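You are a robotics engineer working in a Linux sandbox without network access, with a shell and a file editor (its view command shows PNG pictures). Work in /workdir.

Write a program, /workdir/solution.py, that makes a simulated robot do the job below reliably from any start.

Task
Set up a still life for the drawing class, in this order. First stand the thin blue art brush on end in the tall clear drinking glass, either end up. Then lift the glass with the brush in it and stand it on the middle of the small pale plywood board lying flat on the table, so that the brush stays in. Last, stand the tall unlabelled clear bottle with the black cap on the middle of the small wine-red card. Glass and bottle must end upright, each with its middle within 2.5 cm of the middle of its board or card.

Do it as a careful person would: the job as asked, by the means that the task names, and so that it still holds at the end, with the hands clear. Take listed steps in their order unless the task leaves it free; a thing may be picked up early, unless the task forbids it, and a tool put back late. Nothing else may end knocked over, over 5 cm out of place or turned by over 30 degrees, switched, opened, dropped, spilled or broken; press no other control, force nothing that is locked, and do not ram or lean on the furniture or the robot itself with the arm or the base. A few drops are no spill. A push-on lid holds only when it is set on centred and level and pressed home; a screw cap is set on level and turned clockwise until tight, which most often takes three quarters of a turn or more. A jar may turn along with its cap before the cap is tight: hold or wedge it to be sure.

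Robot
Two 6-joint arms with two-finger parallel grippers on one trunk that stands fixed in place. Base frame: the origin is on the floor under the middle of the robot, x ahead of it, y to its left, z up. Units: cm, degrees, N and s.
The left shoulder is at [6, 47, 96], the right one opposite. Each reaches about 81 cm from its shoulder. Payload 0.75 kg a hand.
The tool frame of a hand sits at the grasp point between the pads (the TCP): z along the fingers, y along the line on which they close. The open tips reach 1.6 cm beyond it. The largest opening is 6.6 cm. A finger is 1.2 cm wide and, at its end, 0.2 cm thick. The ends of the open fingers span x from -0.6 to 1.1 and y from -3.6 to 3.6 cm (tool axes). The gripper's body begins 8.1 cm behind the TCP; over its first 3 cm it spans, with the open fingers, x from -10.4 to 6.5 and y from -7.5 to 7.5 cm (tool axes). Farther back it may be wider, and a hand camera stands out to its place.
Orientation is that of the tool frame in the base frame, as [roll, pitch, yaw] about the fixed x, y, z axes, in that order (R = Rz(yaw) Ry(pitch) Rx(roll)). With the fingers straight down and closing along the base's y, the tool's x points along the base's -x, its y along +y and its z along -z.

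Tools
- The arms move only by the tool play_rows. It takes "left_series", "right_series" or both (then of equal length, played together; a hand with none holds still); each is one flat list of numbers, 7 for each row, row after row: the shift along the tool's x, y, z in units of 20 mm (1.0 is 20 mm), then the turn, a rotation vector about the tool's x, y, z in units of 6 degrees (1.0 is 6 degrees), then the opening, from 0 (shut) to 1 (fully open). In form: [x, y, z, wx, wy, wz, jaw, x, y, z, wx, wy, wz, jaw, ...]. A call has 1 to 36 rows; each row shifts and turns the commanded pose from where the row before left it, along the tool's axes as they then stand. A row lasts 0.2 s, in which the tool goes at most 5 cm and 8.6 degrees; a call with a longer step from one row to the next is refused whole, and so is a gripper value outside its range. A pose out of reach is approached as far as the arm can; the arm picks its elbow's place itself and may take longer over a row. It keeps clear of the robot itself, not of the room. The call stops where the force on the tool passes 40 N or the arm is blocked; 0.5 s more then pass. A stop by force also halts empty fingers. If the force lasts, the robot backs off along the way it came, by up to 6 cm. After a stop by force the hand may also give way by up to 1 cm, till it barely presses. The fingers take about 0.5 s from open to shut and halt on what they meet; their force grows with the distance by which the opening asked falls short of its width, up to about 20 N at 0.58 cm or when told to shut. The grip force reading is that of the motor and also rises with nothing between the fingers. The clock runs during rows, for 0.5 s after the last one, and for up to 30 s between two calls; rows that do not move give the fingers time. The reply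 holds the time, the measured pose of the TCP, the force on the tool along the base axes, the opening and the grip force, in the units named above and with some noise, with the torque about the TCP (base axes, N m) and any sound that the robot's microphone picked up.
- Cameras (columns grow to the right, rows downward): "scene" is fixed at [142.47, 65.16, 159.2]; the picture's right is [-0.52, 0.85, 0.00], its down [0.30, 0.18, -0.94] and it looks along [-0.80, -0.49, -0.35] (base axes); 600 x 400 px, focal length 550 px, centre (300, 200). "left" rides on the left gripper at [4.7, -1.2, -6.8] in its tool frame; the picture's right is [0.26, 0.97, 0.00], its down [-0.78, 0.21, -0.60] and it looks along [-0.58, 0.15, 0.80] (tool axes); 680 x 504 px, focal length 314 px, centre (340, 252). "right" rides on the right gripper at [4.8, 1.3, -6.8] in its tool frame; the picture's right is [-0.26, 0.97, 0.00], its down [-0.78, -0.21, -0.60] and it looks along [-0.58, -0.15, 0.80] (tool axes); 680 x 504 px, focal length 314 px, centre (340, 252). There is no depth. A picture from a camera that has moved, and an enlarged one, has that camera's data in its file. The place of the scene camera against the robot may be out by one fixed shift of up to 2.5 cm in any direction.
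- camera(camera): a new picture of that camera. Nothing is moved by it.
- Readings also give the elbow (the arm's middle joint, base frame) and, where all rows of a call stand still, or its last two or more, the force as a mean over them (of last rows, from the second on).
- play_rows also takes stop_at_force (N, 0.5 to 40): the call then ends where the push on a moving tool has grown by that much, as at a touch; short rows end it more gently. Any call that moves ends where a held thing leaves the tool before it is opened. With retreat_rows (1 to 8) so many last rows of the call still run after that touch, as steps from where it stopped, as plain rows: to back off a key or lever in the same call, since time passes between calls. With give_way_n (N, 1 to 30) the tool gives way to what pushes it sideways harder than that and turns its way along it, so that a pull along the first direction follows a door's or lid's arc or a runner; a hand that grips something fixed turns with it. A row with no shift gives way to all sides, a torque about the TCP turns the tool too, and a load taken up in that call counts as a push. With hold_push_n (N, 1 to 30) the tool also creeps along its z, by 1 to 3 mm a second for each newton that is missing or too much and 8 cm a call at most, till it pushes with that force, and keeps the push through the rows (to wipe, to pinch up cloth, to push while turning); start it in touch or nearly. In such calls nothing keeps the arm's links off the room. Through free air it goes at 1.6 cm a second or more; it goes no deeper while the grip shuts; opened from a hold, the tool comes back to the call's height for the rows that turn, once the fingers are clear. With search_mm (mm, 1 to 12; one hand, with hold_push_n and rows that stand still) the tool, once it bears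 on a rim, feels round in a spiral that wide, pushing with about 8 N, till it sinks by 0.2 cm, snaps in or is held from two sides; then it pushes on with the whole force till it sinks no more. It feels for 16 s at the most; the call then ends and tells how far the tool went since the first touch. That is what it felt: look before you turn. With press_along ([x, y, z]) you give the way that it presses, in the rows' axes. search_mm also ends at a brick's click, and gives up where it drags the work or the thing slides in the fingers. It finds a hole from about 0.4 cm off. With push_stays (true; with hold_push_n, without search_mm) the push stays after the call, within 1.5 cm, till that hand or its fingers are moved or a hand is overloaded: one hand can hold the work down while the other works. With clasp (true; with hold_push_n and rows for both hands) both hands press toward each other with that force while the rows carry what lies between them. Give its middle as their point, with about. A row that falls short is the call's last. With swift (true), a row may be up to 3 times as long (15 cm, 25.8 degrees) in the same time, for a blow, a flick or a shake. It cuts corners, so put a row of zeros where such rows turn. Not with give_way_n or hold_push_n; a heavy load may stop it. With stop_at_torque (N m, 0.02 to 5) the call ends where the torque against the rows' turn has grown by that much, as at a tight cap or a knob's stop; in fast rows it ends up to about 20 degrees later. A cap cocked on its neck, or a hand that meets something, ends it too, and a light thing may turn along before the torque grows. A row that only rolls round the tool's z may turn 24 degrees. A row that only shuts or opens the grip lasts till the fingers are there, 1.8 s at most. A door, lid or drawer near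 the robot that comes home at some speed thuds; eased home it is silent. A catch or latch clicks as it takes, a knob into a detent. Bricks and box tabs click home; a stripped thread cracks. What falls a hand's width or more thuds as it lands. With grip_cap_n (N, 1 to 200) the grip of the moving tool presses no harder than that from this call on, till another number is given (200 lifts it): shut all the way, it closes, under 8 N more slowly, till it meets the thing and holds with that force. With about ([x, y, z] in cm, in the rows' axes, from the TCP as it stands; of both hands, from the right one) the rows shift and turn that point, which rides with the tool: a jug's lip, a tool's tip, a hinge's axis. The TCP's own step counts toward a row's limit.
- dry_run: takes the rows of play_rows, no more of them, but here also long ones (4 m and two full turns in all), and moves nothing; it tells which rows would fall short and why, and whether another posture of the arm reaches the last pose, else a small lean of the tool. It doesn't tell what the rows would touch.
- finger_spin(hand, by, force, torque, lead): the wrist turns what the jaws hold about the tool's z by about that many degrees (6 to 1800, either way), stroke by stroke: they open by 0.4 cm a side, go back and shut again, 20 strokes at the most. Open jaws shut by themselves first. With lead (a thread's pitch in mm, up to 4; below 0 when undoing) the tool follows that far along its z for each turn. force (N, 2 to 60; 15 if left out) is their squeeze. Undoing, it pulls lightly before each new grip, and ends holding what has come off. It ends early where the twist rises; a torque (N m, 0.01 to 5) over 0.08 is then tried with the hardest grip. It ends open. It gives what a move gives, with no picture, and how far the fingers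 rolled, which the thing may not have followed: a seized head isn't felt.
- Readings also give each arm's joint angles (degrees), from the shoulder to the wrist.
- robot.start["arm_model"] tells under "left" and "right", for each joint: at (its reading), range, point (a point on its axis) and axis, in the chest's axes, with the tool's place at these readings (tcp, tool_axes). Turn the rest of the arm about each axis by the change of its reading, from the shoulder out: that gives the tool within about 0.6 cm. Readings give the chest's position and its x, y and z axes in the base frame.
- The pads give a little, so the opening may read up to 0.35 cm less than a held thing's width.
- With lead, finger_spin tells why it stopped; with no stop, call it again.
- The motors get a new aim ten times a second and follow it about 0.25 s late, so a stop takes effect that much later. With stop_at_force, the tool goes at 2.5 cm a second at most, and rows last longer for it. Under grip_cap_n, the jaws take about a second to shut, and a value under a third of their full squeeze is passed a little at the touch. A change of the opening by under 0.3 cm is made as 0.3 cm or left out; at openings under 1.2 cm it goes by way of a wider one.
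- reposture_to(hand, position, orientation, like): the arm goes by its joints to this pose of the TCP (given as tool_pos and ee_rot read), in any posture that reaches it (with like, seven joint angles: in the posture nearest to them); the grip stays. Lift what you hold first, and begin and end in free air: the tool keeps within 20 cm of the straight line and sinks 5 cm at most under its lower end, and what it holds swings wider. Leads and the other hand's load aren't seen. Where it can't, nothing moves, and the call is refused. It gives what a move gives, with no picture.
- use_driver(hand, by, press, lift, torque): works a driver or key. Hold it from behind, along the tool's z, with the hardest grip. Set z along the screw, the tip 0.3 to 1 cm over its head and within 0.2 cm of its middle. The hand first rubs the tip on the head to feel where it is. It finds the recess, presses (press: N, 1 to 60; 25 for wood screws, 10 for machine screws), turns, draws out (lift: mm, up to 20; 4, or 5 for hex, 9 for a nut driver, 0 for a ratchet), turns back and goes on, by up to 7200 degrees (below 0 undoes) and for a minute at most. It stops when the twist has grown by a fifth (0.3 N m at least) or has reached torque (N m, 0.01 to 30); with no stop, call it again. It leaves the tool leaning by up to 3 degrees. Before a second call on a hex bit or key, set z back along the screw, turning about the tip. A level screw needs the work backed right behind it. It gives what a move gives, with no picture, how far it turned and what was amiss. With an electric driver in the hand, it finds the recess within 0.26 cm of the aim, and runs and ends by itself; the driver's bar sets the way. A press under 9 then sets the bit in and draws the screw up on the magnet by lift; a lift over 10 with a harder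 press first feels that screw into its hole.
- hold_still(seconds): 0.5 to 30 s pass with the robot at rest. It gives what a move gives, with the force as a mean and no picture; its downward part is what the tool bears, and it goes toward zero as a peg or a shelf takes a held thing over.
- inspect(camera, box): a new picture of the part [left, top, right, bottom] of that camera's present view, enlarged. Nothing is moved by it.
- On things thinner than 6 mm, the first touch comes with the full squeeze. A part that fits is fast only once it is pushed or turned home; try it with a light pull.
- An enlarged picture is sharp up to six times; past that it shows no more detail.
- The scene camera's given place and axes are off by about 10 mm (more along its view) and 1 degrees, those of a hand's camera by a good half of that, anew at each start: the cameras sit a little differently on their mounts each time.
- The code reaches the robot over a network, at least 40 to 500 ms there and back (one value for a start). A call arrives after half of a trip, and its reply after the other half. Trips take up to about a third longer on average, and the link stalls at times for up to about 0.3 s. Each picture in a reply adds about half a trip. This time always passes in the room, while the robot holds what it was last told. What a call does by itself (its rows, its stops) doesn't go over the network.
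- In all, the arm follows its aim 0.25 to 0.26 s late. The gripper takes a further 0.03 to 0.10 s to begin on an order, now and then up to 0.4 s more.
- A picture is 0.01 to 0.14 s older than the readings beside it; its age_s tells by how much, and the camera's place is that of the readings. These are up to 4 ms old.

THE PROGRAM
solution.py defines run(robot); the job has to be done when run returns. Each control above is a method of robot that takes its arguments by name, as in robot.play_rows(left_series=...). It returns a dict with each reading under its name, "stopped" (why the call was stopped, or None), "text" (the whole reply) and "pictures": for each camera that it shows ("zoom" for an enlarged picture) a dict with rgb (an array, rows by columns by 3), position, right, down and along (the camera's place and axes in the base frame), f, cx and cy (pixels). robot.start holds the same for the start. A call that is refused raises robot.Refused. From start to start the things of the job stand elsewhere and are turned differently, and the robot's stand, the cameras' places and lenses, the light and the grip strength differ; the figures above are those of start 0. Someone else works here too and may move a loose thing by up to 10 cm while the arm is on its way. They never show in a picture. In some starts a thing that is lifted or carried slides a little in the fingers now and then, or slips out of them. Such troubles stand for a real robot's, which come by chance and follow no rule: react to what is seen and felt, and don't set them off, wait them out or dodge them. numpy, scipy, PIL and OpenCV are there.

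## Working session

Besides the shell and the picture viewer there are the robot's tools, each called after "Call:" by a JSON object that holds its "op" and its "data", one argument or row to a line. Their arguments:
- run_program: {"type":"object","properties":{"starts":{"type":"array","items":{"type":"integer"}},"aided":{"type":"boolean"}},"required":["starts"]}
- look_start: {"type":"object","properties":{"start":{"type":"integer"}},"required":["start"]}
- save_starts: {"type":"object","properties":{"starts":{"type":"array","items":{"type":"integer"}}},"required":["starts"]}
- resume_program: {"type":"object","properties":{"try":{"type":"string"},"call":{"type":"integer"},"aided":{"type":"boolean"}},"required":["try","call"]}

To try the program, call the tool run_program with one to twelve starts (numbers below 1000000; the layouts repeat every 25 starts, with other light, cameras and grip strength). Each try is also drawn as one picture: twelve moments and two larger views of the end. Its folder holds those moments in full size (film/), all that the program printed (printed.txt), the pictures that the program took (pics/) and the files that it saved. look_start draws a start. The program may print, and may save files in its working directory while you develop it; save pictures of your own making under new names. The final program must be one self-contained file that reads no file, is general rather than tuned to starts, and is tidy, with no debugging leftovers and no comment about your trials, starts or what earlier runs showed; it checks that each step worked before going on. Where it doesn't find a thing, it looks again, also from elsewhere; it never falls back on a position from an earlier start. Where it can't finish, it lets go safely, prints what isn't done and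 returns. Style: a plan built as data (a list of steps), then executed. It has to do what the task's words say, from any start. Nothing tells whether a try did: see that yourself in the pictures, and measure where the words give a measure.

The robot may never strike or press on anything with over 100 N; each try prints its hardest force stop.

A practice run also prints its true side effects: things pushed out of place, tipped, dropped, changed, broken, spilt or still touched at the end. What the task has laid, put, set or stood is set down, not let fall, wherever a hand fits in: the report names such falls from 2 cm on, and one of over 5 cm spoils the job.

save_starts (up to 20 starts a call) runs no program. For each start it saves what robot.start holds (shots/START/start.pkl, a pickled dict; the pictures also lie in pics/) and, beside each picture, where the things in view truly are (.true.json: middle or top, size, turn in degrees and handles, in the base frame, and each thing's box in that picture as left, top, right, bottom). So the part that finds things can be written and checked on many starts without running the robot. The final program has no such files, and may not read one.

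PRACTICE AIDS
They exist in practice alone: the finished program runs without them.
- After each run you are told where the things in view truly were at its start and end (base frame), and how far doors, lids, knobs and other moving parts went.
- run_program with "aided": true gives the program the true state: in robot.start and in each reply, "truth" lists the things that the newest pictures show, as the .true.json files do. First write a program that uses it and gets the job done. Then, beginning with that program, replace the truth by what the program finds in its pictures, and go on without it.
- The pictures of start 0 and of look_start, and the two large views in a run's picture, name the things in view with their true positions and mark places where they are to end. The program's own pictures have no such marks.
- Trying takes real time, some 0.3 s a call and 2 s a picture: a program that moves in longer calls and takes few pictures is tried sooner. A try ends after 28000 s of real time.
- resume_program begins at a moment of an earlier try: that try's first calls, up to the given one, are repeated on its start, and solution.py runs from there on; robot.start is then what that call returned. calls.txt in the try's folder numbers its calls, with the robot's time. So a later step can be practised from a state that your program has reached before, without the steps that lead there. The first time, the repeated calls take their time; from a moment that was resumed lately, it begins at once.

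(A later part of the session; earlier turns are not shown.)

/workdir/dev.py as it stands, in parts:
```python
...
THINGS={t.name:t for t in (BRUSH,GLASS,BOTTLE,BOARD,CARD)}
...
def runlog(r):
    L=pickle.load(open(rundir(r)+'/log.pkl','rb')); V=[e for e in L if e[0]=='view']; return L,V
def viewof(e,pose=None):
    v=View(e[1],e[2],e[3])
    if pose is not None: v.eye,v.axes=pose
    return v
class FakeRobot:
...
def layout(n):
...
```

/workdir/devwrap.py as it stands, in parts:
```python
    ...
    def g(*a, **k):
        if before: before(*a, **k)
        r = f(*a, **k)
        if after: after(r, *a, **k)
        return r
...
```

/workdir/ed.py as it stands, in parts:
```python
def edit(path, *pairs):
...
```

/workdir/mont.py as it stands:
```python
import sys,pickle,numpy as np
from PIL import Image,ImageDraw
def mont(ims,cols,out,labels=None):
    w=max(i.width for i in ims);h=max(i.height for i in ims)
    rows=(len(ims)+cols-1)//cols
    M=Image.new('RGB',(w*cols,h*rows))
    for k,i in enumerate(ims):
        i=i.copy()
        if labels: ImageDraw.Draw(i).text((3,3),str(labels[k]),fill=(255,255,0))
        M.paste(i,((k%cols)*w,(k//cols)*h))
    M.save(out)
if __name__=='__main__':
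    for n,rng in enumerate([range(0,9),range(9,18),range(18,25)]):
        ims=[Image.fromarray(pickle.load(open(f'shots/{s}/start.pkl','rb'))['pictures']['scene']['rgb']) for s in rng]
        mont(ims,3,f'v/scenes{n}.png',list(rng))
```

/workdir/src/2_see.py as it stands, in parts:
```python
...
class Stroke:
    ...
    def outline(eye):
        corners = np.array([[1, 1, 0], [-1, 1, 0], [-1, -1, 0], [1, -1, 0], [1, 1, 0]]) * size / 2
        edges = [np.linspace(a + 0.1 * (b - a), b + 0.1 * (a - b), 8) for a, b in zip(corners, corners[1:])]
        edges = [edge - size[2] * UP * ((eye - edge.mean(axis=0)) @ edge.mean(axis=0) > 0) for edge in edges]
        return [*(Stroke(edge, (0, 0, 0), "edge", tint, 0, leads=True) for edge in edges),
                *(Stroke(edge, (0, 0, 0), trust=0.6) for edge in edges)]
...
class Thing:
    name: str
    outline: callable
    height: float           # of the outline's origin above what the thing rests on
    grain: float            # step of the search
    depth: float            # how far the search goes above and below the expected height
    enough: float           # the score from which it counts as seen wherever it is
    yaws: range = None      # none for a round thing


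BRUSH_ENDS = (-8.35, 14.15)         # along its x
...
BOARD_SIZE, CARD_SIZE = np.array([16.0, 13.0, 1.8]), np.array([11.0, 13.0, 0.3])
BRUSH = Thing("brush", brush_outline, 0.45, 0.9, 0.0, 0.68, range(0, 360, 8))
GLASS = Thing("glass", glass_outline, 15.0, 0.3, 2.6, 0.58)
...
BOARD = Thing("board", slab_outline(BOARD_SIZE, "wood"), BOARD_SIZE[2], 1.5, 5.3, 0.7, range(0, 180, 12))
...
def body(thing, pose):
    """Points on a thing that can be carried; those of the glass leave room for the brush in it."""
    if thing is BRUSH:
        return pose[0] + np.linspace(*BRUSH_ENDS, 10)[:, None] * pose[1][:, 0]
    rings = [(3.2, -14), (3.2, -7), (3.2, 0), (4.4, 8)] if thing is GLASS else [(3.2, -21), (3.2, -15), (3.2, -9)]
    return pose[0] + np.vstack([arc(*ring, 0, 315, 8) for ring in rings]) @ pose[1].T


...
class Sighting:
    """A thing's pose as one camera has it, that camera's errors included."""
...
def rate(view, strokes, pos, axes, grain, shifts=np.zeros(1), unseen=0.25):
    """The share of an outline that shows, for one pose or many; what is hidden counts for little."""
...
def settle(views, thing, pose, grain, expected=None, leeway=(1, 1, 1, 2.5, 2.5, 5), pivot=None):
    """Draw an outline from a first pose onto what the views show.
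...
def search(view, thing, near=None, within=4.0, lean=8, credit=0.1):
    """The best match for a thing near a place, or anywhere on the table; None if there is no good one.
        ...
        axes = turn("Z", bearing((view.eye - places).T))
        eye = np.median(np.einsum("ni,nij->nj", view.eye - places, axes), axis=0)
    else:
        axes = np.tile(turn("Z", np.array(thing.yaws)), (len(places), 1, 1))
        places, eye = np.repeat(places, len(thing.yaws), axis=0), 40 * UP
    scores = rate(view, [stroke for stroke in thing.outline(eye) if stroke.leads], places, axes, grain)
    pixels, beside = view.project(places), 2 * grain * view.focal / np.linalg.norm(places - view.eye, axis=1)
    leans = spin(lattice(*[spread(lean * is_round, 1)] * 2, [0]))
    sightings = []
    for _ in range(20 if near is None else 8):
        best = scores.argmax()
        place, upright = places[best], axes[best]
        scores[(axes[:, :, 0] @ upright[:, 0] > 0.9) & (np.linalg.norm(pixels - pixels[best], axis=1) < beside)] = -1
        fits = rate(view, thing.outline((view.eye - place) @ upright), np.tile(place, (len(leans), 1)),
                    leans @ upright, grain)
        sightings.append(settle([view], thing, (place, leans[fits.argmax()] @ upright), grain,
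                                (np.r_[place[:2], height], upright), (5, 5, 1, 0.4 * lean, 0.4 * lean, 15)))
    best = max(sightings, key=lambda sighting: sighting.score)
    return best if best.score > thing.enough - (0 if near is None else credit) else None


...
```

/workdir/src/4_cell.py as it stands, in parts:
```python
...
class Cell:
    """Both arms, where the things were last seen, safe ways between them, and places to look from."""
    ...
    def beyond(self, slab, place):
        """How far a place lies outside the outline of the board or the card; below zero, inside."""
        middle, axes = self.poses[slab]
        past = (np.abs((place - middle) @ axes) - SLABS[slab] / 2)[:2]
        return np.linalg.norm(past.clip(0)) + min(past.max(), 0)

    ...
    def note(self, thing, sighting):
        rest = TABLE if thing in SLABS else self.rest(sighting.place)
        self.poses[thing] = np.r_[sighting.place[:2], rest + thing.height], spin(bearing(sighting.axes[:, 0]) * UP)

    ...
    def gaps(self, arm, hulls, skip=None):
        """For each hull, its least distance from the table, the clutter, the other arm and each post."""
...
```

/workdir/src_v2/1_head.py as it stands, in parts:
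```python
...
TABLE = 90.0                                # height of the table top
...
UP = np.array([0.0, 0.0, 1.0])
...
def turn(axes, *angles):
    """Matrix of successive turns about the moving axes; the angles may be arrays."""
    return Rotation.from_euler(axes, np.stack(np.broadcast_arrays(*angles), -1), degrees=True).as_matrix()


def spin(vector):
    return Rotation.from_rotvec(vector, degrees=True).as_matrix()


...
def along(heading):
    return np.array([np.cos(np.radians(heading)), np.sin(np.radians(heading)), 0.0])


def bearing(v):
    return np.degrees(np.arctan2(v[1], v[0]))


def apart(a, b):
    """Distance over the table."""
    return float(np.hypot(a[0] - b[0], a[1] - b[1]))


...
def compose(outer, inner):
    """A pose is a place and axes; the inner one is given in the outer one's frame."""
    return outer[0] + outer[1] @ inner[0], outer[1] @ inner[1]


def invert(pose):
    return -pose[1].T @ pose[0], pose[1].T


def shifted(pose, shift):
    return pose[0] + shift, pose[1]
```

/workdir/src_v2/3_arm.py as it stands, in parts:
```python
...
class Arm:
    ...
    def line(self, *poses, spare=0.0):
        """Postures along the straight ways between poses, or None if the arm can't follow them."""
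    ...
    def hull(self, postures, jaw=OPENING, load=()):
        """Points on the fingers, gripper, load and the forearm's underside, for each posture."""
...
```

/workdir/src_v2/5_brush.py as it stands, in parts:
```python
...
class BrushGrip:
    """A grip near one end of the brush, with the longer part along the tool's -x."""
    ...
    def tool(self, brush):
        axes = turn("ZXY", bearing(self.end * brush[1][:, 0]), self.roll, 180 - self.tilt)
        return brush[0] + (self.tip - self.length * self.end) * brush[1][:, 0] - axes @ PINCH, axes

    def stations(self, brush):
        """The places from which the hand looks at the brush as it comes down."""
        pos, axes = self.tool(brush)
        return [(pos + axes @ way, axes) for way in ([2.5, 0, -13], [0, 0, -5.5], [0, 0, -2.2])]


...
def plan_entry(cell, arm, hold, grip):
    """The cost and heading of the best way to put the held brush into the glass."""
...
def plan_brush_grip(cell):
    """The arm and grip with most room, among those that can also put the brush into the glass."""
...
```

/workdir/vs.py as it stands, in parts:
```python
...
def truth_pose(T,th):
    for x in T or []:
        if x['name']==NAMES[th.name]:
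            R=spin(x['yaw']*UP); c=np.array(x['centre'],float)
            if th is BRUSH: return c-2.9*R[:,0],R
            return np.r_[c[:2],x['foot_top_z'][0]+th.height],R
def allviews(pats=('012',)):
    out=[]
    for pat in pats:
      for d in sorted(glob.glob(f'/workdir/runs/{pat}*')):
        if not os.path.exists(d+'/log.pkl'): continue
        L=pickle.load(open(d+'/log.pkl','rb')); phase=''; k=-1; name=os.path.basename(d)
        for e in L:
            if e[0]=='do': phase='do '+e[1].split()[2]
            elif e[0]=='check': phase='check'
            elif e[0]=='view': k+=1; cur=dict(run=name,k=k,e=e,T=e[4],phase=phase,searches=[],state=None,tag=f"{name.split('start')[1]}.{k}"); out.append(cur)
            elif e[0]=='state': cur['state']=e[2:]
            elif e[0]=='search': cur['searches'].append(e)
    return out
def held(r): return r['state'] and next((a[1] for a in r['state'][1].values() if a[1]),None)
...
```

View /workdir/v/a.png

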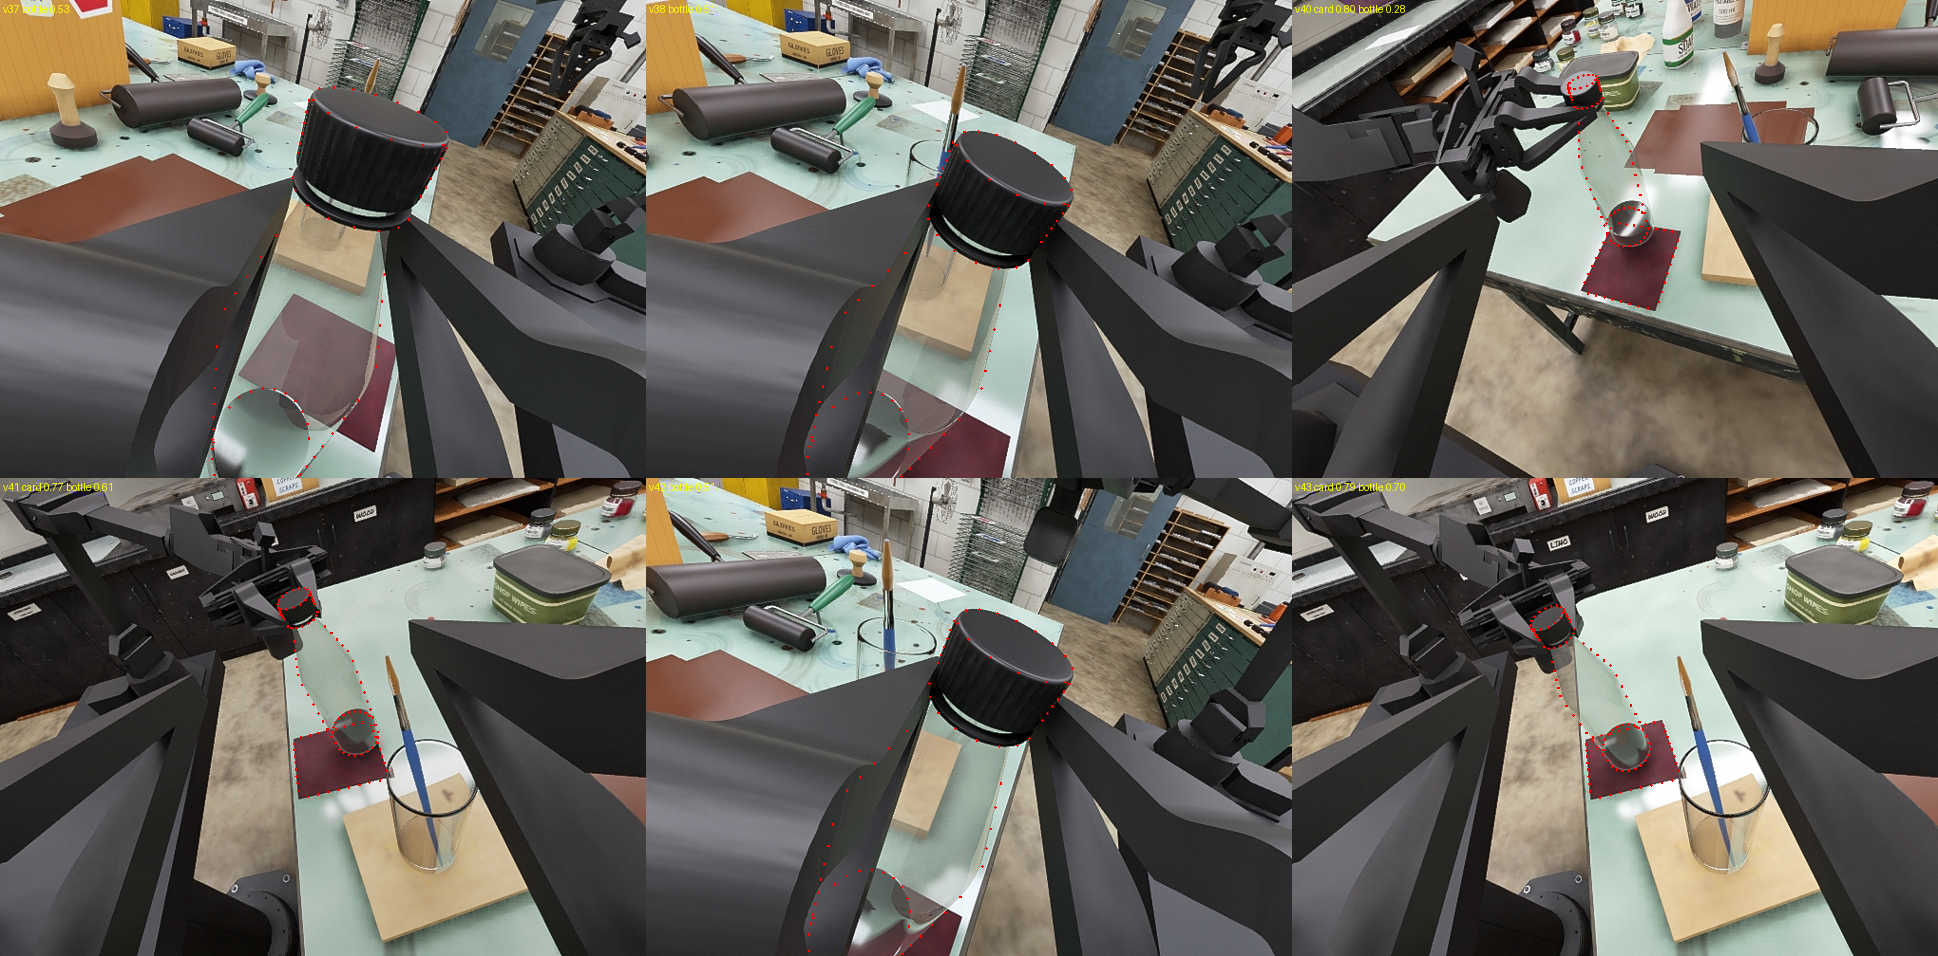

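```bash
cd /workdir && sed -n 128,150p runs/020_start24/calls.txt | cut -c1-200; cat > p5.py <<'EOF'
from dev import *
L,V=runlog('020_start43'); st=[e for e in L if e[0]=='state'][-1]
cell=Cell(FakeRobot(18)); cell.poses={THINGS[k]:v for k,v in st[4].items()}
e=[e for e in L if e[0]=='search'][-1]; cell.note(BRUSH,Sighting(e[7][0],e[7][1],e[2][0],1))
for t,p in cell.poses.items(): print(t.name,p[0],bearing(p[1][:,0]).round())
brush=cell.poses[BRUSH]
for arm in cell.arms.values():
  for (end,length),tilt in product(((1,16.6),(1,20.0),(-1,16.0),(-1,17.8)),(-25,-15,-5,5,15,25,35,45)):
    row=[]
    for roll in range(-40,41,8):
        grip=BrushGrip(end,length,tilt,roll); path=arm.line(*grip.stations(brush),shifted(grip.tool(brush),-0.7*UP),spare=0.4)
        row.append('   . ' if path is None else f'{cell.gaps(arm,arm.hull(path,jaw=5))[:,1:].min():5.1f}')
    if set(row)!={'   . '}: print(arm.side,end,length,f'{tilt:4}',''.join(row),plan_entry(cell,arm,compose(invert(grip.tool(brush)),brush),grip))
EOF
OMP_NUM_THREADS=1 python3 p5.py
```

```text
128 282.8 s camera
129 283.5 s camera
130 285.6 s play_rows
131 285.7 s camera
132 287.6 s play_rows
133 288.8 s play_rows
134 289.9 s play_rows
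135 291.1 s play_rows
136 292.3 s play_rows
137 293.5 s play_rows
138 294.7 s play_rows
139 295.9 s play_rows
140 298.3 s play_rows
141 300.1 s play_rows
142 302.6 s play_rows
143 304.6 s play_rows
144 304.7 s camera
145 311.2 s play_rows
146 311.3 s camera
147 313.7 s play_rows
148 313.8 s camera
149 316.8 s play_rows
150 316.8 s camera
board [57.14  5.86 91.8 ] -2.0
card [45.91 36.09 90.3 ] 144.0
glass [ 51.86 -13.5  105.  ] -85.0
brush [ 60.12 -10.67  90.45] 95.0
bottle [ 57.95  42.07 112.3 ] -141.0
right 1 16.6  -25  -2.6   .    .    .    .    .    .    .    .    .    .  (np.float64(1.4892603574186478), np.float64(68.14703641095822))
right 1 16.6  -15  -2.9 -3.2   .    .    .    .    .    .    .    .    .  (np.float64(0.596475675931522), np.float64(68.14703641095822))
right 1 16.6   -5  -2.6 -2.4 -2.3   .    .    .    .    .    .    .    .  (np.float64(0.02), np.float64(68.14703641095822))
right 1 16.6    5  -2.6 -2.9 -2.3   .    .    .    .    .    .    .    .  (np.float64(0.02), np.float64(68.14703641095822))
right 1 16.6   15  -2.8 -3.1 -3.0 -2.8   .    .    .    .    .    .    .  (np.float64(0.06), np.float64(60.14703641095822))
right 1 16.6   25  -2.7 -2.6 -2.6 -1.6 -1.9   .    .    .    .    .    .  (np.float64(0.6653525164719882), np.float64(60.14703641095822))
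right 1 16.6   35  -2.6 -2.2 -2.7 -1.1 -0.2   .    .    .    .    .    .  (inf, None)
right 1 16.6   45  -1.8 -2.0 -2.0 -0.9  0.6  1.1   .    .    .    .    .  (inf, None)
right 1 20.0  -25  -3.0 -3.1   .    .    .    .    .    .    .    .    .  (np.float64(0.13939759118644132), np.float64(68.14703641095822))
right 1 20.0  -15  -2.6 -2.9 -2.8   .    .    .    .    .    .    .    .  (np.float64(0.02), np.float64(68.14703641095822))
right 1 20.0   -5  -2.8 -2.7 -2.8   .    .    .    .    .    .    .    .  (np.float64(0.02), np.float64(68.14703641095822))
right 1 20.0    5  -1.8 -1.8 -1.9 -1.6   .    .    .    .    .    .    .  (np.float64(0.06), np.float64(60.14703641095822))
right 1 20.0   15  -2.4 -2.5 -2.0 -0.8   .    .    .    .    .    .    .  (np.float64(0.5022861225664477), np.float64(60.14703641095822))
right 1 20.0   25  -2.2 -2.0 -2.1 -0.9  0.9   .    .    .    .    .    .  (inf, None)
right 1 20.0   35  -1.6 -1.6 -1.6 -0.7  1.1   .    .    .    .    .    .  (inf, None)
right 1 20.0   45   1.1  1.1  1.1  1.5  2.6  3.2   .    .    .    .    .  (inf, None)
right -1 16.0  -25    .    .    .    .    .    .    .    .  -2.9 -2.8 -2.8 (np.float64(1.688693675162541), np.float64(68.14703641095822))
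right -1 16.0  -15    .    .    .    .    .    .    .    .    .  -2.8 -2.9 (np.float64(0.8346867523254343), np.float64(68.14703641095822))
right -1 16.0   -5    .    .    .    .    .    .    .    .    .    .  -2.9 (np.float64(0.02), np.float64(68.14703641095822))
right -1 17.8  -25    .    .    .    .    .    .    .    .  -2.2 -2.4 -2.8 (np.float64(1.0128382046308173), np.float64(68.14703641095822))
right -1 17.8  -15    .    .    .    .    .    .    .    .    .  -2.6 -2.9 (np.float64(0.12005352314369135), np.float64(68.14703641095822))
right -1 17.8   -5    .    .    .    .    .    .    .    .    .    .  -3.1 (np.float64(0.02), np.float64(68.14703641095822))
left -1 16.0   25    .    .    .    .    .    .    .    .    .    .   1.8 (inf, None)
left -1 16.0   35    .    .    .    .    .    .    .    .    .   4.4  4.4 (inf, None)
left -1 16.0   45    .    .    .    .    .    .    .    .   7.1  7.1  7.1 (inf, None)
left -1 17.8   25    .    .    .    .    .    .    .    .    .   3.5  3.5 (inf, None)
left -1 17.8   35    .    .    .    .    .    .    .    .   6.2  6.2  6.2 (inf, None)
left -1 17.8   45    .    .    .    .    .    .    .   8.9  8.9  8.9  8.9 (inf, None)
```

```bash
cd /workdir && cat p1.py p2.py; OMP_NUM_THREADS=1 python3 sv.py 020_start43 0 6 -c 2 -z 1.3; for r in runs/01[2-9]* runs/020*; do grep -l "brush isn't where\|left the tool" $r/log.txt 2>/dev/null; done
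```

```text
from dev import *
Cell.park=lambda s,a:None
for n in range(25):
    c=Cell(FakeRobot(n)); c.poses=layout(n); t=time.time()
    b=c.poses[BRUSH]; out=f'{n} brush {b[0][:2]} {bearing(b[1][:,0]):.0f} glass {c.poses[GLASS][0][:2]} '
    try:
        arm,g=plan_brush_grip(c); path=arm.line(*g.stations(b),shifted(g.tool(b),-0.7*UP),spare=.4)
        e=plan_entry(c,arm,compose(invert(g.tool(b)),b),g)
        out+=f'{arm.side} {g} strain {strain(arm,path):.2f} room {c.gaps(arm,arm.hull(path,jaw=5))[:,1:].min():.1f} entry {e[0]:.2f} {e[1]:.0f}'
        c.lean=along(e[1])
    except Trouble as x: out+=str(x)
    out+=f' t{time.time()-t:.1f}'; del c.poses[BRUSH]
    for th,tg in((GLASS,BOARD),(BOTTLE,CARD)):
        t=time.time()
        try: arm,take,put=plan_move(c,th,tg); out+=f' | {arm.side[0]} {take:.0f} {put:.0f}'
        except Trouble as x: out+=' | '+str(x)
        out+=f' t{time.time()-t:.1f}'
        c.poses[th]=(c.poses[tg][0]+th.height*UP,np.eye(3))
    print(out)
from dev import *
from multiprocessing import Pool
Cell.park=lambda s,a:None
def job(a):
    n,seed,mode=a; rng=np.random.default_rng(seed*100+n)
    c=Cell(FakeRobot(n)); c.poses=layout(n); T=dict(c.poses)
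    for th,(p,R) in c.poses.items(): c.poses[th]=(p+np.r_[rng.uniform(-2,2,2),0],R)
    out=[]
    try:
        arm,g=plan_brush_grip(c); b=c.poses[BRUSH]; e=plan_entry(c,arm,compose(invert(g.tool(b)),b),g); c.lean=along(e[1])
    except Trouble as x: out.append(f'{x} {c.poses[BRUSH][0][:2]} {bearing(c.poses[BRUSH][1][:,0]):.0f} glass {c.poses[GLASS][0][:2]}')
    del c.poses[BRUSH]
    for th,tg in((GLASS,BOARD),(BOTTLE,CARD)):
        try: arm,take,put=plan_move(c,th,tg)
        except Trouble as x: out.append(f'{x} {c.poses[th][0][:2]} {c.poses[tg][0][:2]} true {T[th][0][:2]}')
        c.poses[th]=(c.poses[tg][0]+th.height*UP,np.eye(3))
    return n,out
for n in range(25): L=layout(n); print(n,*[f'{t.name} {p[0][:2].round()}' for t,p in sorted(L.items(),key=lambda x:x[0].name)],round(bearing(L[BRUSH][1][:,0])))
with Pool(2) as p:
    for n,o in p.map(job,[(n,s,0) for n in range(25) for s in range(3)]):
        if o: print(n,o)
runs/012_start1/log.txt
runs/012_start4/log.txt
runs/012_start5/log.txt
runs/012_start6/log.txt
runs/016_start7/log.txt
runs/020_start22/log.txt
runs/020_start42/log.txt
```

View /workdir/v/a.png

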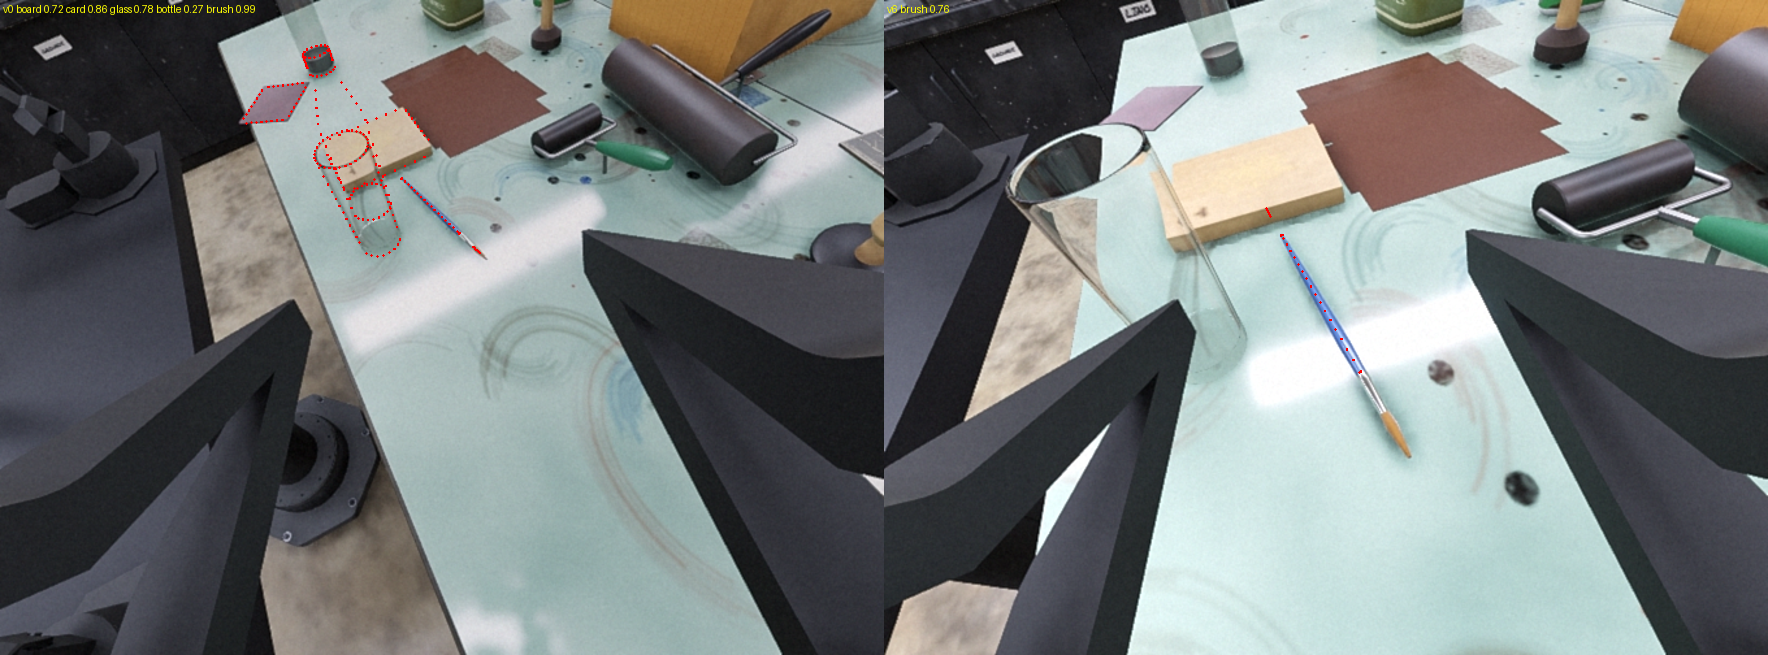

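```bash
cd /workdir && python3 - <<'EOF'
from ed import edit
edit('src/2_see.py',
("0.45, 0.9, 0.0, 0.68, range(0, 360, 8))","0.45, 0.9, 0.0, 0.68, range(0, 180, 6))"),
(("    sightings = []\n    for _ in range(20 if near","    best = max(sightings, key=lambda sighting: sighting.score)"),
'''    sightings = []
    for _ in range(20 if near is None else 8):
        best = scores.argmax()
        place, alike = places[best], np.abs(axes[:, :, 0] @ axes[best, :, 0]) > 0.9
        scores[alike & (np.linalg.norm(pixels - pixels[best], axis=1) < beside)] = -1
        for upright in axes[best] @ turn("Z", np.array([0, 180] if thing is BRUSH else [0])):
            fits = rate(view, thing.outline((view.eye - place) @ upright), np.tile(place, (len(leans), 1)),
                        leans @ upright, grain)
            sightings.append(settle([view], thing, (place, leans[fits.argmax()] @ upright), grain,
                                    (np.r_[place[:2], height], upright), (5, 5, 1, 0.4 * lean, 0.4 * lean, 15)))
'''))
EOF
sed -n '/^def search/,/^def pick/p' src/2_see.py; cat ed.py
cat > e7.py <<'EOF'
# brush searches: direction
from vs import *
from multiprocessing import Pool
R=allviews(sys.argv[1].split(','))
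J=[(i,s) for i,r in enumerate(R) for s in r['searches'] if s[3]=='brush' and not (s[4] is None and s[5]) and 'leeway' not in s[6]]
def job(j):
    i,s=J[j]; r=R[i]; p=truth_pose(r['T'],BRUSH)
    if p is None or s[7] is None: return
    v=viewof(r['e'],s[2]); a=search(v,replace(BRUSH,enough=-9),s[4],*s[5],**s[6])
    if a is None: return
    return r['run'][:3]+' '+r['tag'],s[4] is None,[s[7][2],s[7][1][:,0]@p[1][:,0],apart(s[7][0],p[0]),a.score,a.axes[:,0]@p[1][:,0],apart(a.pos,p[0])]
with Pool(2) as p: Q=[q for q in p.map(job,range(len(J))) if q]
print(len(Q))
for q in Q:
    a=q[2]
    if min(a[1],a[4])<.9 or min(a[0],a[3])<.72 or max(a[2],a[5])>6: print(q[0],'wide' if q[1] else 'near',np.round(a,2))
EOF
OMP_NUM_THREADS=1 python3 e7.py 016,017,018,019,020
```

```text
def search(view, thing, near=None, within=4.0, lean=8, credit=0.1):
    """The best match for a thing near a place, or anywhere on the table; None if there is no good one.

    A match near the place may score less by the credit, the more the surer it is that the thing is there.
    """
    grain, is_round = thing.grain, thing.yaws is None
    if near is None:
        height, rises = TABLE + thing.height, spread(thing.depth, 2.0)
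        spans = [np.arange(*span, grain) for span in WORK_AREA]
    else:
        grain *= np.clip(np.linalg.norm(view.eye - near) / 36, 0.55, 1)
        height, rises = near[2], spread(min(within, thing.depth), 1.3 * grain)
        spans = [middle + spread(within, grain) for middle in near[:2]]
    places = lattice(*spans, height + rises)
    places = places[np.all(np.abs(view.project(places) - view.centre) < view.centre + 20, axis=1)
                    & (np.linalg.norm(places - view.eye, axis=1) > (14 if near is None else 4))]
    if not len(places):
        return None
    if is_round:
        axes = turn("Z", bearing((view.eye - places).T))
        eye = np.median(np.einsum("ni,nij->nj", view.eye - places, axes), axis=0)
    else:
        axes = np.tile(turn("Z", np.array(thing.yaws)), (len(places), 1, 1))
        places, eye = np.repeat(places, len(thing.yaws), axis=0), 40 * UP
    scores = rate(view, [stroke for stroke in thing.outline(eye) if stroke.leads], places, axes, grain)
    pixels, beside = view.project(places), 2 * grain * view.focal / np.linalg.norm(places - view.eye, axis=1)
    leans = spin(lattice(*[spread(lean * is_round, 1)] * 2, [0]))
    sightings = []
    for _ in range(20 if near is None else 8):
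        best = scores.argmax()
        place, alike = places[best], np.abs(axes[:, :, 0] @ axes[best, :, 0]) > 0.9
        scores[alike & (np.linalg.norm(pixels - pixels[best], axis=1) < beside)] = -1
        for upright in axes[best] @ turn("Z", np.array([0, 180] if thing is BRUSH else [0])):
            fits = rate(view, thing.outline((view.eye - place) @ upright), np.tile(place, (len(leans), 1)),
                        leans @ upright, grain)
            sightings.append(settle([view], thing, (place, leans[fits.argmax()] @ upright), grain,
                                    (np.r_[place[:2], height], upright), (5, 5, 1, 0.4 * lean, 0.4 * lean, 15)))
    best = max(sightings, key=lambda sighting: sighting.score)
    return best if best.score > thing.enough - (0 if near is None else credit) else None


def pick_brush_pose(views, places, axes):
def edit(path, *pairs):
    s=open(path).read()
    for a,b in pairs:
        if isinstance(a,tuple):
            i=s.index(a[0]); j=s.index(a[1],i) if a[1] else len(s); s=s[:i]+b+s[j:]
        else:
            assert s.count(a)==1,(path,a,s.count(a)); s=s.replace(a,b)
    open(path,'w').write(s)
129
016 1.0 wide [ 0.74  1.    5.6   0.44 -1.    5.55]
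016 1.7 near [ 0.79  1.    2.36  0.47 -1.    2.35]
016 1.10 near [ 0.97  1.    1.38  0.71 -1.    1.37]
016 2.0 wide [ 0.97  1.    1.11  0.7  -1.    1.17]
016 2.6 near [ 1.    1.    0.26  0.74 -1.    0.23]
016 2.7 near [ 0.99  1.    0.42  0.52 -1.    0.39]
016 7.0 wide [ 0.96  1.    0.73  0.73 -1.    0.74]
016 7.6 near [ 0.81  1.    1.99  0.74 -1.    1.96]
016 7.7 near [ 0.98  1.    1.12  0.61 -1.    1.41]
018 1.0 wide [ 0.73  1.    5.52  0.42 -1.    5.67]
018 1.7 near [ 0.79  1.    2.3   0.47 -1.    2.28]
018 1.10 near [ 0.98  1.    1.4   0.72 -1.    1.39]
018 14.16 wide [ 0.21  1.   18.29  0.28  0.84 21.83]
018 14.17 wide [ 0.25  0.97 38.67  0.25  0.54 42.18]
018 14.18 wide [ 0.2   0.91 23.64  0.25 -0.75 17.43]
018 14.19 wide [ 0.23 -0.48 61.05  0.25 -0.91 54.55]
018 14.20 wide [ 0.27 -0.55 33.62  0.28 -0.58 32.32]
018 14.21 wide [ 0.25 -0.75 50.59  0.25 -0.66 52.39]
018 14.22 wide [ 0.25  0.22 78.59  0.25 -0.29 78.65]
018 14.23 wide [ 0.2   0.02 32.29  0.25  0.16 12.67]
018 14.24 wide [ 0.25 -0.22 89.4   0.25 -0.54 95.75]
018 14.25 wide [ 0.16 -0.12 36.9   0.24 -0.4  34.24]
018 14.26 wide [ 0.25  0.57 16.54  0.25  0.6  16.54]
018 14.27 wide [ 0.19  1.   16.55  0.25 -0.03  8.9 ]
018 14.28 wide [ 0.25 -0.14 61.23  0.25 -0.14 61.23]
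018 14.29 wide [  0.25   0.07 114.91   0.25  -0.14 114.89]
018 14.33 wide [0.65 1.   3.1  0.89 1.   4.8 ]
018 2.0 wide [ 0.97  1.    1.11  0.7  -1.    1.17]
018 2.6 near [ 1.    1.    0.22  0.74 -1.    0.19]
018 2.7 near [ 0.98  1.    0.4   0.72 -1.    0.37]
019 17.0 wide [ 1.    1.    0.81  0.74 -1.    0.79]
019 17.6 near [ 1.    1.    0.55  0.74 -1.    0.53]
019 17.7 near [ 1.    1.    1.18  0.74 -1.    1.06]
019 18.0 wide [ 1.    1.    2.28  0.75 -1.    2.57]
019 18.6 near [ 0.79  1.    1.79  0.74 -1.    0.91]
019 18.7 near [ 1.    1.    1.42  0.74 -1.    1.45]
019 20.0 wide [ 0.95  1.    2.04  0.68 -1.    2.1 ]
019 20.6 near [ 1.    1.    1.24  0.74 -1.    1.24]
019 20.7 near [ 1.    1.    1.32  0.74 -1.    1.34]
019 21.7 near [ 0.74 -1.    0.92  1.    1.    0.91]
020 22.12 wide [0.81 1.   6.13 0.81 1.   6.13]
020 23.0 wide [0.67 1.   2.99 0.67 1.   2.99]
020 23.1 wide [0.67 1.   5.24 0.68 1.   5.53]
020 23.2 wide [0.62 1.   0.25 0.62 1.   0.25]
020 24.0 wide [ 0.89  1.    1.44  0.64 -1.    1.69]
020 24.6 near [ 1.    1.    1.38  0.74 -1.    1.38]
020 24.7 near [ 0.7   1.    1.98  0.5  -1.    2.18]
020 42.0 wide [ 0.99  1.    1.14  0.73 -1.    1.15]
020 42.6 near [ 0.98  1.    0.45  0.51 -1.    0.29]
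020 42.7 near [ 0.99  1.    1.06  0.72 -1.    1.08]
020 42.12 wide [ 0.99  1.    1.27  0.72 -1.    1.25]
020 42.13 near [ 0.85  1.    0.4   0.73 -1.    0.54]
020 42.14 near [ 0.96  1.    1.48  0.69 -1.    1.48]
020 43.0 wide [ 0.99  1.    1.9   0.72 -1.    2.12]
020 43.6 near [ 0.76 -1.    0.88  0.76 -1.    0.88]
020 44.0 wide [0.62 1.   1.45 0.62 1.   1.45]
020 45.0 wide [ 0.95  1.    1.55  0.69 -1.    1.55]
020 45.6 near [ 1.    1.    1.26  0.81 -1.    1.25]
020 45.7 near [ 0.99  1.    1.4   0.73 -1.    1.39]
020 47.6 near [0.71 0.99 2.19 0.83 0.99 2.17]
```

```bash
cd /workdir && cat > q5.py <<'EOF'
from vs import *
for d in sorted(glob.glob('runs/01[1-9]*')+glob.glob('runs/02*')):
    if not os.path.exists(d+'/log.pkl'): continue
    R=allviews([os.path.basename(d)]); R=[r for r in R if r['run']==os.path.basename(d)]; last={}
    for r in R:
        for th in THINGS.values():
            p=truth_pose(r['T'],th)
            if p is None: continue
            if th in last and apart(p[0],last[th][0])>2.5 and abs(p[0][2]-last[th][0][2])<.3 and (not r['state'] or held(r)!=th.name) and p[0][2]<TABLE+th.height+.3:
                print(r['run'],r['k'],r['phase'],th.name,last[th][0][:2],round(bearing(last[th][1][:,0])),'->',p[0][:2],round(bearing(p[1][:,0])),'glass',truth_pose(R[0]['T'],GLASS) and truth_pose(R[0]['T'],GLASS)[0][:2])
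            last[th]=p
EOF
OMP_NUM_THREADS=1 python3 q5.py
```

```text
012_start4 6 do brush brush [ 62.25 -32.42] 53 -> [ 64.39 -36.69] 46 glass [ 55.5 -14.7]
012_start5 22 do brush brush [ 68.46 -28.32] 130 -> [ 68.55 -25.75] 135 glass [ 52.7 -10.8]
016_start10 23 do glass glass [47.1  7.5] 7 -> [42.6 -5.1] -16 glass [42.6 -5.2]
016_start10 29 do glass board [46.5 13.8] 11 -> [46.6 16.4] 8 glass [42.6 -5.2]
016_start7 8 do brush brush [ 57.62 -37.45] -7 -> [ 61.7  -33.55] -3 glass [ 48.7 -19.4]
020_start22 8 do brush brush [ 63.76 -37.36] 152 -> [ 58.69 -29.89] 149 glass [ 56.6 -16.5]
020_start42 8 do brush brush [ 55.5  -20.23] -82 -> [ 49.95 -25.  ] -91 glass [ 43.3 -22.7]
```

```bash
cd /workdir && python3 - <<'EOF'
from ed import edit
edit('src/2_see.py',
("0.45, 0.9, 0.0, 0.68, range(0, 180, 6))","0.45, 0.9, 0.0, 0.68, range(0, 180, 6), (0, 180))"),
("    yaws: range = None      # none for a round thing\n","    yaws: range = None      # none for a round thing\n    flips: tuple = (0,)     # further turns that only the rest of the outline tells apart\n"),
('turn("Z", np.array([0, 180] if thing is BRUSH else [0]))','turn("Z", np.array(thing.flips))'))
EOF
OMP_NUM_THREADS=1 python3 e7.py 016,017,018,019,020 | grep -v "^018 14.[12]"
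```

```text
129
018 14.33 wide [0.65 1.   3.1  0.89 1.   4.8 ]
019 21.7 near [ 0.74 -1.    0.92  1.    1.    0.91]
020 22.12 wide [0.81 1.   6.13 0.81 1.   6.13]
020 23.0 wide [0.67 1.   2.99 0.67 1.   2.99]
020 23.1 wide [0.67 1.   5.24 0.68 1.   5.53]
020 23.2 wide [0.62 1.   0.25 0.62 1.   0.25]
020 24.7 near [0.7  1.   1.98 0.82 1.   0.28]
020 43.6 near [ 0.76 -1.    0.88  1.    1.    0.89]
020 44.0 wide [0.62 1.   1.45 0.62 1.   1.45]
020 47.6 near [0.71 0.99 2.19 0.83 0.99 2.17]
```

```bash
cd /workdir && cat > p6.py <<'EOF'
from dev import *
from multiprocessing import Pool
Cell.park=lambda s,a:None
def job(a):
    n,seed=a; rng=np.random.default_rng(seed*100+n)
    c=Cell(FakeRobot(n)); c.poses=layout(n); p,R=c.poses[BRUSH]
    while True:
        q=p+along(rng.uniform(0,360))*rng.uniform(4,10),spin(rng.uniform(-10,10)*UP)@R; B=body(BRUSH,q)
        if B[:,0].min()>41 and B[:,0].max()<78 and min(apart(b,c.poses[GLASS][0]) for b in B)>4.5 and min(c.beyond(BOARD,b) for b in B)>1: break
    c.poses[BRUSH]=q
    for th,(p,R) in c.poses.items(): c.poses[th]=(p+np.r_[rng.uniform(-1.2,1.2,2),0],R)
    try: arm,g=plan_brush_grip(c); return n,'ok',abs(g.roll),arm.side
    except Trouble: pass
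    g0=c.poses[GLASS]; info=f'{c.poses[BRUSH][0][:2]} {bearing(c.poses[BRUSH][1][:,0]):.0f} glass {g0[0][:2]}'
    for y in(-12,-38,5):
        c.poses[GLASS]=np.array([44,y,105.]),np.eye(3)
        try: plan_brush_grip(c); return n,'glass',info
        except Trouble: pass
    return n,'far',info
with Pool(2) as p: Q=p.map(job,[(n,s) for n in range(25) for s in range(8)])
for q in Q:
    if q[1]!='ok': print(q)
from collections import Counter
print(Counter(q[1] for q in Q),Counter(q[2:] for q in Q if q[1]=='ok'))
EOF
time OMP_NUM_THREADS=1 timeout 560 python3 p6.py
```

```text
(6, 'glass', '[ 55.59 -22.95] -136 glass [ 46.32 -24.68]')
Counter({'ok': 199, 'glass': 1}) Counter({(0, 'right'): 92, (8, 'right'): 67, (16, 'right'): 29, (24, 'right'): 6, (32, 'right'): 5})
real	0m52.724s
user	1m34.523s
sys	0m0.959s
```

```bash
cd /workdir && cat > solution.py <<'EOF'
import numpy as np
from scipy.spatial.transform import Rotation
def run(robot):
    r=robot.start
    def show(tag,r):
        b=[t for t in r.get('truth') or [] if 'ink bottle' in t['name'] or t['name']=='lid']
        print(tag,r['left_tool_pos'],r['left_grip_width'],[t['centre'] for t in b],r.get('stopped'))
    def move(way,jaw,n=4):
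        nonlocal r
        R=Rotation.from_euler('xyz',r['left_ee_rot'],degrees=True).as_matrix()
        row=[*(R.T@np.array(way)/2/n),0,0,0,jaw/6.6]
        r=robot.play_rows(left_series=[float(v) for v in row*n]); show(f'{way} {jaw}',r)
    show('start',r)
    move([0,0,0],4.4)
    robot.camera(camera='left'); robot.camera(camera='right')
    for k in range(4): move([0,0,-.4],4.4,2)
    robot.camera(camera='left')
    move([0,0,0],6.6)
    robot.camera(camera='left')
    move([-1,2.85,.3],6.6)
    robot.camera(camera='left')
    move([-2,5.6,3],6.6,8)
EOF
```

```text
(no output)
```

Call:
{"op": "resume_program", "data": {
  "try": "020_start24",
  "call": 139,
  "aided": true
}}

```text
start 24: the program ran to its end; ended at 308 s after 13 calls; force stops 0; side effects: none; picture: runs/021_start24/film.png
truly, at the start (base frame, cm): art brush middle [59.9, -37.5, 90.5], turned -131.0 degrees; tall glass middle [43.2, -38.0, 97.5], turned -26.0 degrees; rough plywood blank middle [55.0, -7.6, 90.9], turned -173.0 degrees; drawing ink bottle middle [48.9, 18.2, 101.4], turned -60.0 degrees; book cover board middle [47.0, 7.9, 90.1], turned -90.0 degrees; lid middle [48.9, 18.2, 112.3], turned -60.0 degrees
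truly, at the end (base frame, cm): art brush middle [54.5, -6.3, 103.8], turned 104.0 degrees; tall glass middle [54.8, -7.5, 99.3], turned 26.0 degrees; rough plywood blank middle [55.0, -7.6, 90.9], turned -173.0 degrees; drawing ink bottle middle [47.8, 7.5, 101.7], turned -60.0 degrees; book cover board middle [47.0, 7.9, 90.1], turned -90.0 degrees; lid middle [47.8, 7.5, 112.6], turned -60.0 degrees
truly, parts that move: lino brayer roller turns from 0 (shut) to 360 (open) degrees: -4 at the start, -4 to -4 on the way, -4 at the end; wide brayer roller turns from 0 (shut) to 360 (open) degrees: -1.5 at the start, -1.5 to -1.5 on the way, -1.5 at the end
start [43.77, 6.44, 110.85] 2.98 [[45.7, 6.8, 101.9], [44.2, 6.3, 112.7]] None
[0, 0, 0] 4.4 [43.76, 6.44, 110.85] 4.37 [[46.3, 7.0, 101.9], [44.9, 6.6, 112.8]] None
[0, 0, -0.4] 4.4 [43.77, 6.46, 110.27] 4.37 [[46.1, 6.9, 101.9], [44.6, 6.4, 112.7]] None
[0, 0, -0.4] 4.4 [43.74, 6.45, 109.9] 4.37 [[46.0, 6.9, 101.9], [44.4, 6.4, 112.7]] None
[0, 0, -0.4] 4.4 [43.76, 6.4, 109.38] 4.37 [[45.9, 6.8, 101.9], [44.1, 6.3, 112.7]] None
[0, 0, -0.4] 4.4 [43.84, 6.4, 108.93] 4.37 [[45.8, 6.8, 101.9], [44.0, 6.2, 112.7]] None
[0, 0, 0] 6.6 [43.83, 6.4, 108.91] 6.58 [[46.5, 7.0, 101.9], [45.3, 6.6, 112.7]] None
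[-1, 2.85, 0.3] 6.6 [43.21, 8.88, 107.46] 6.58 [[46.1, 7.6, 101.9], [44.4, 7.7, 112.7]] None
[-2, 5.6, 3] 6.6 [41.11, 14.71, 110.8] 6.56 [[47.8, 7.5, 101.7], [47.8, 7.5, 112.6]] None
```

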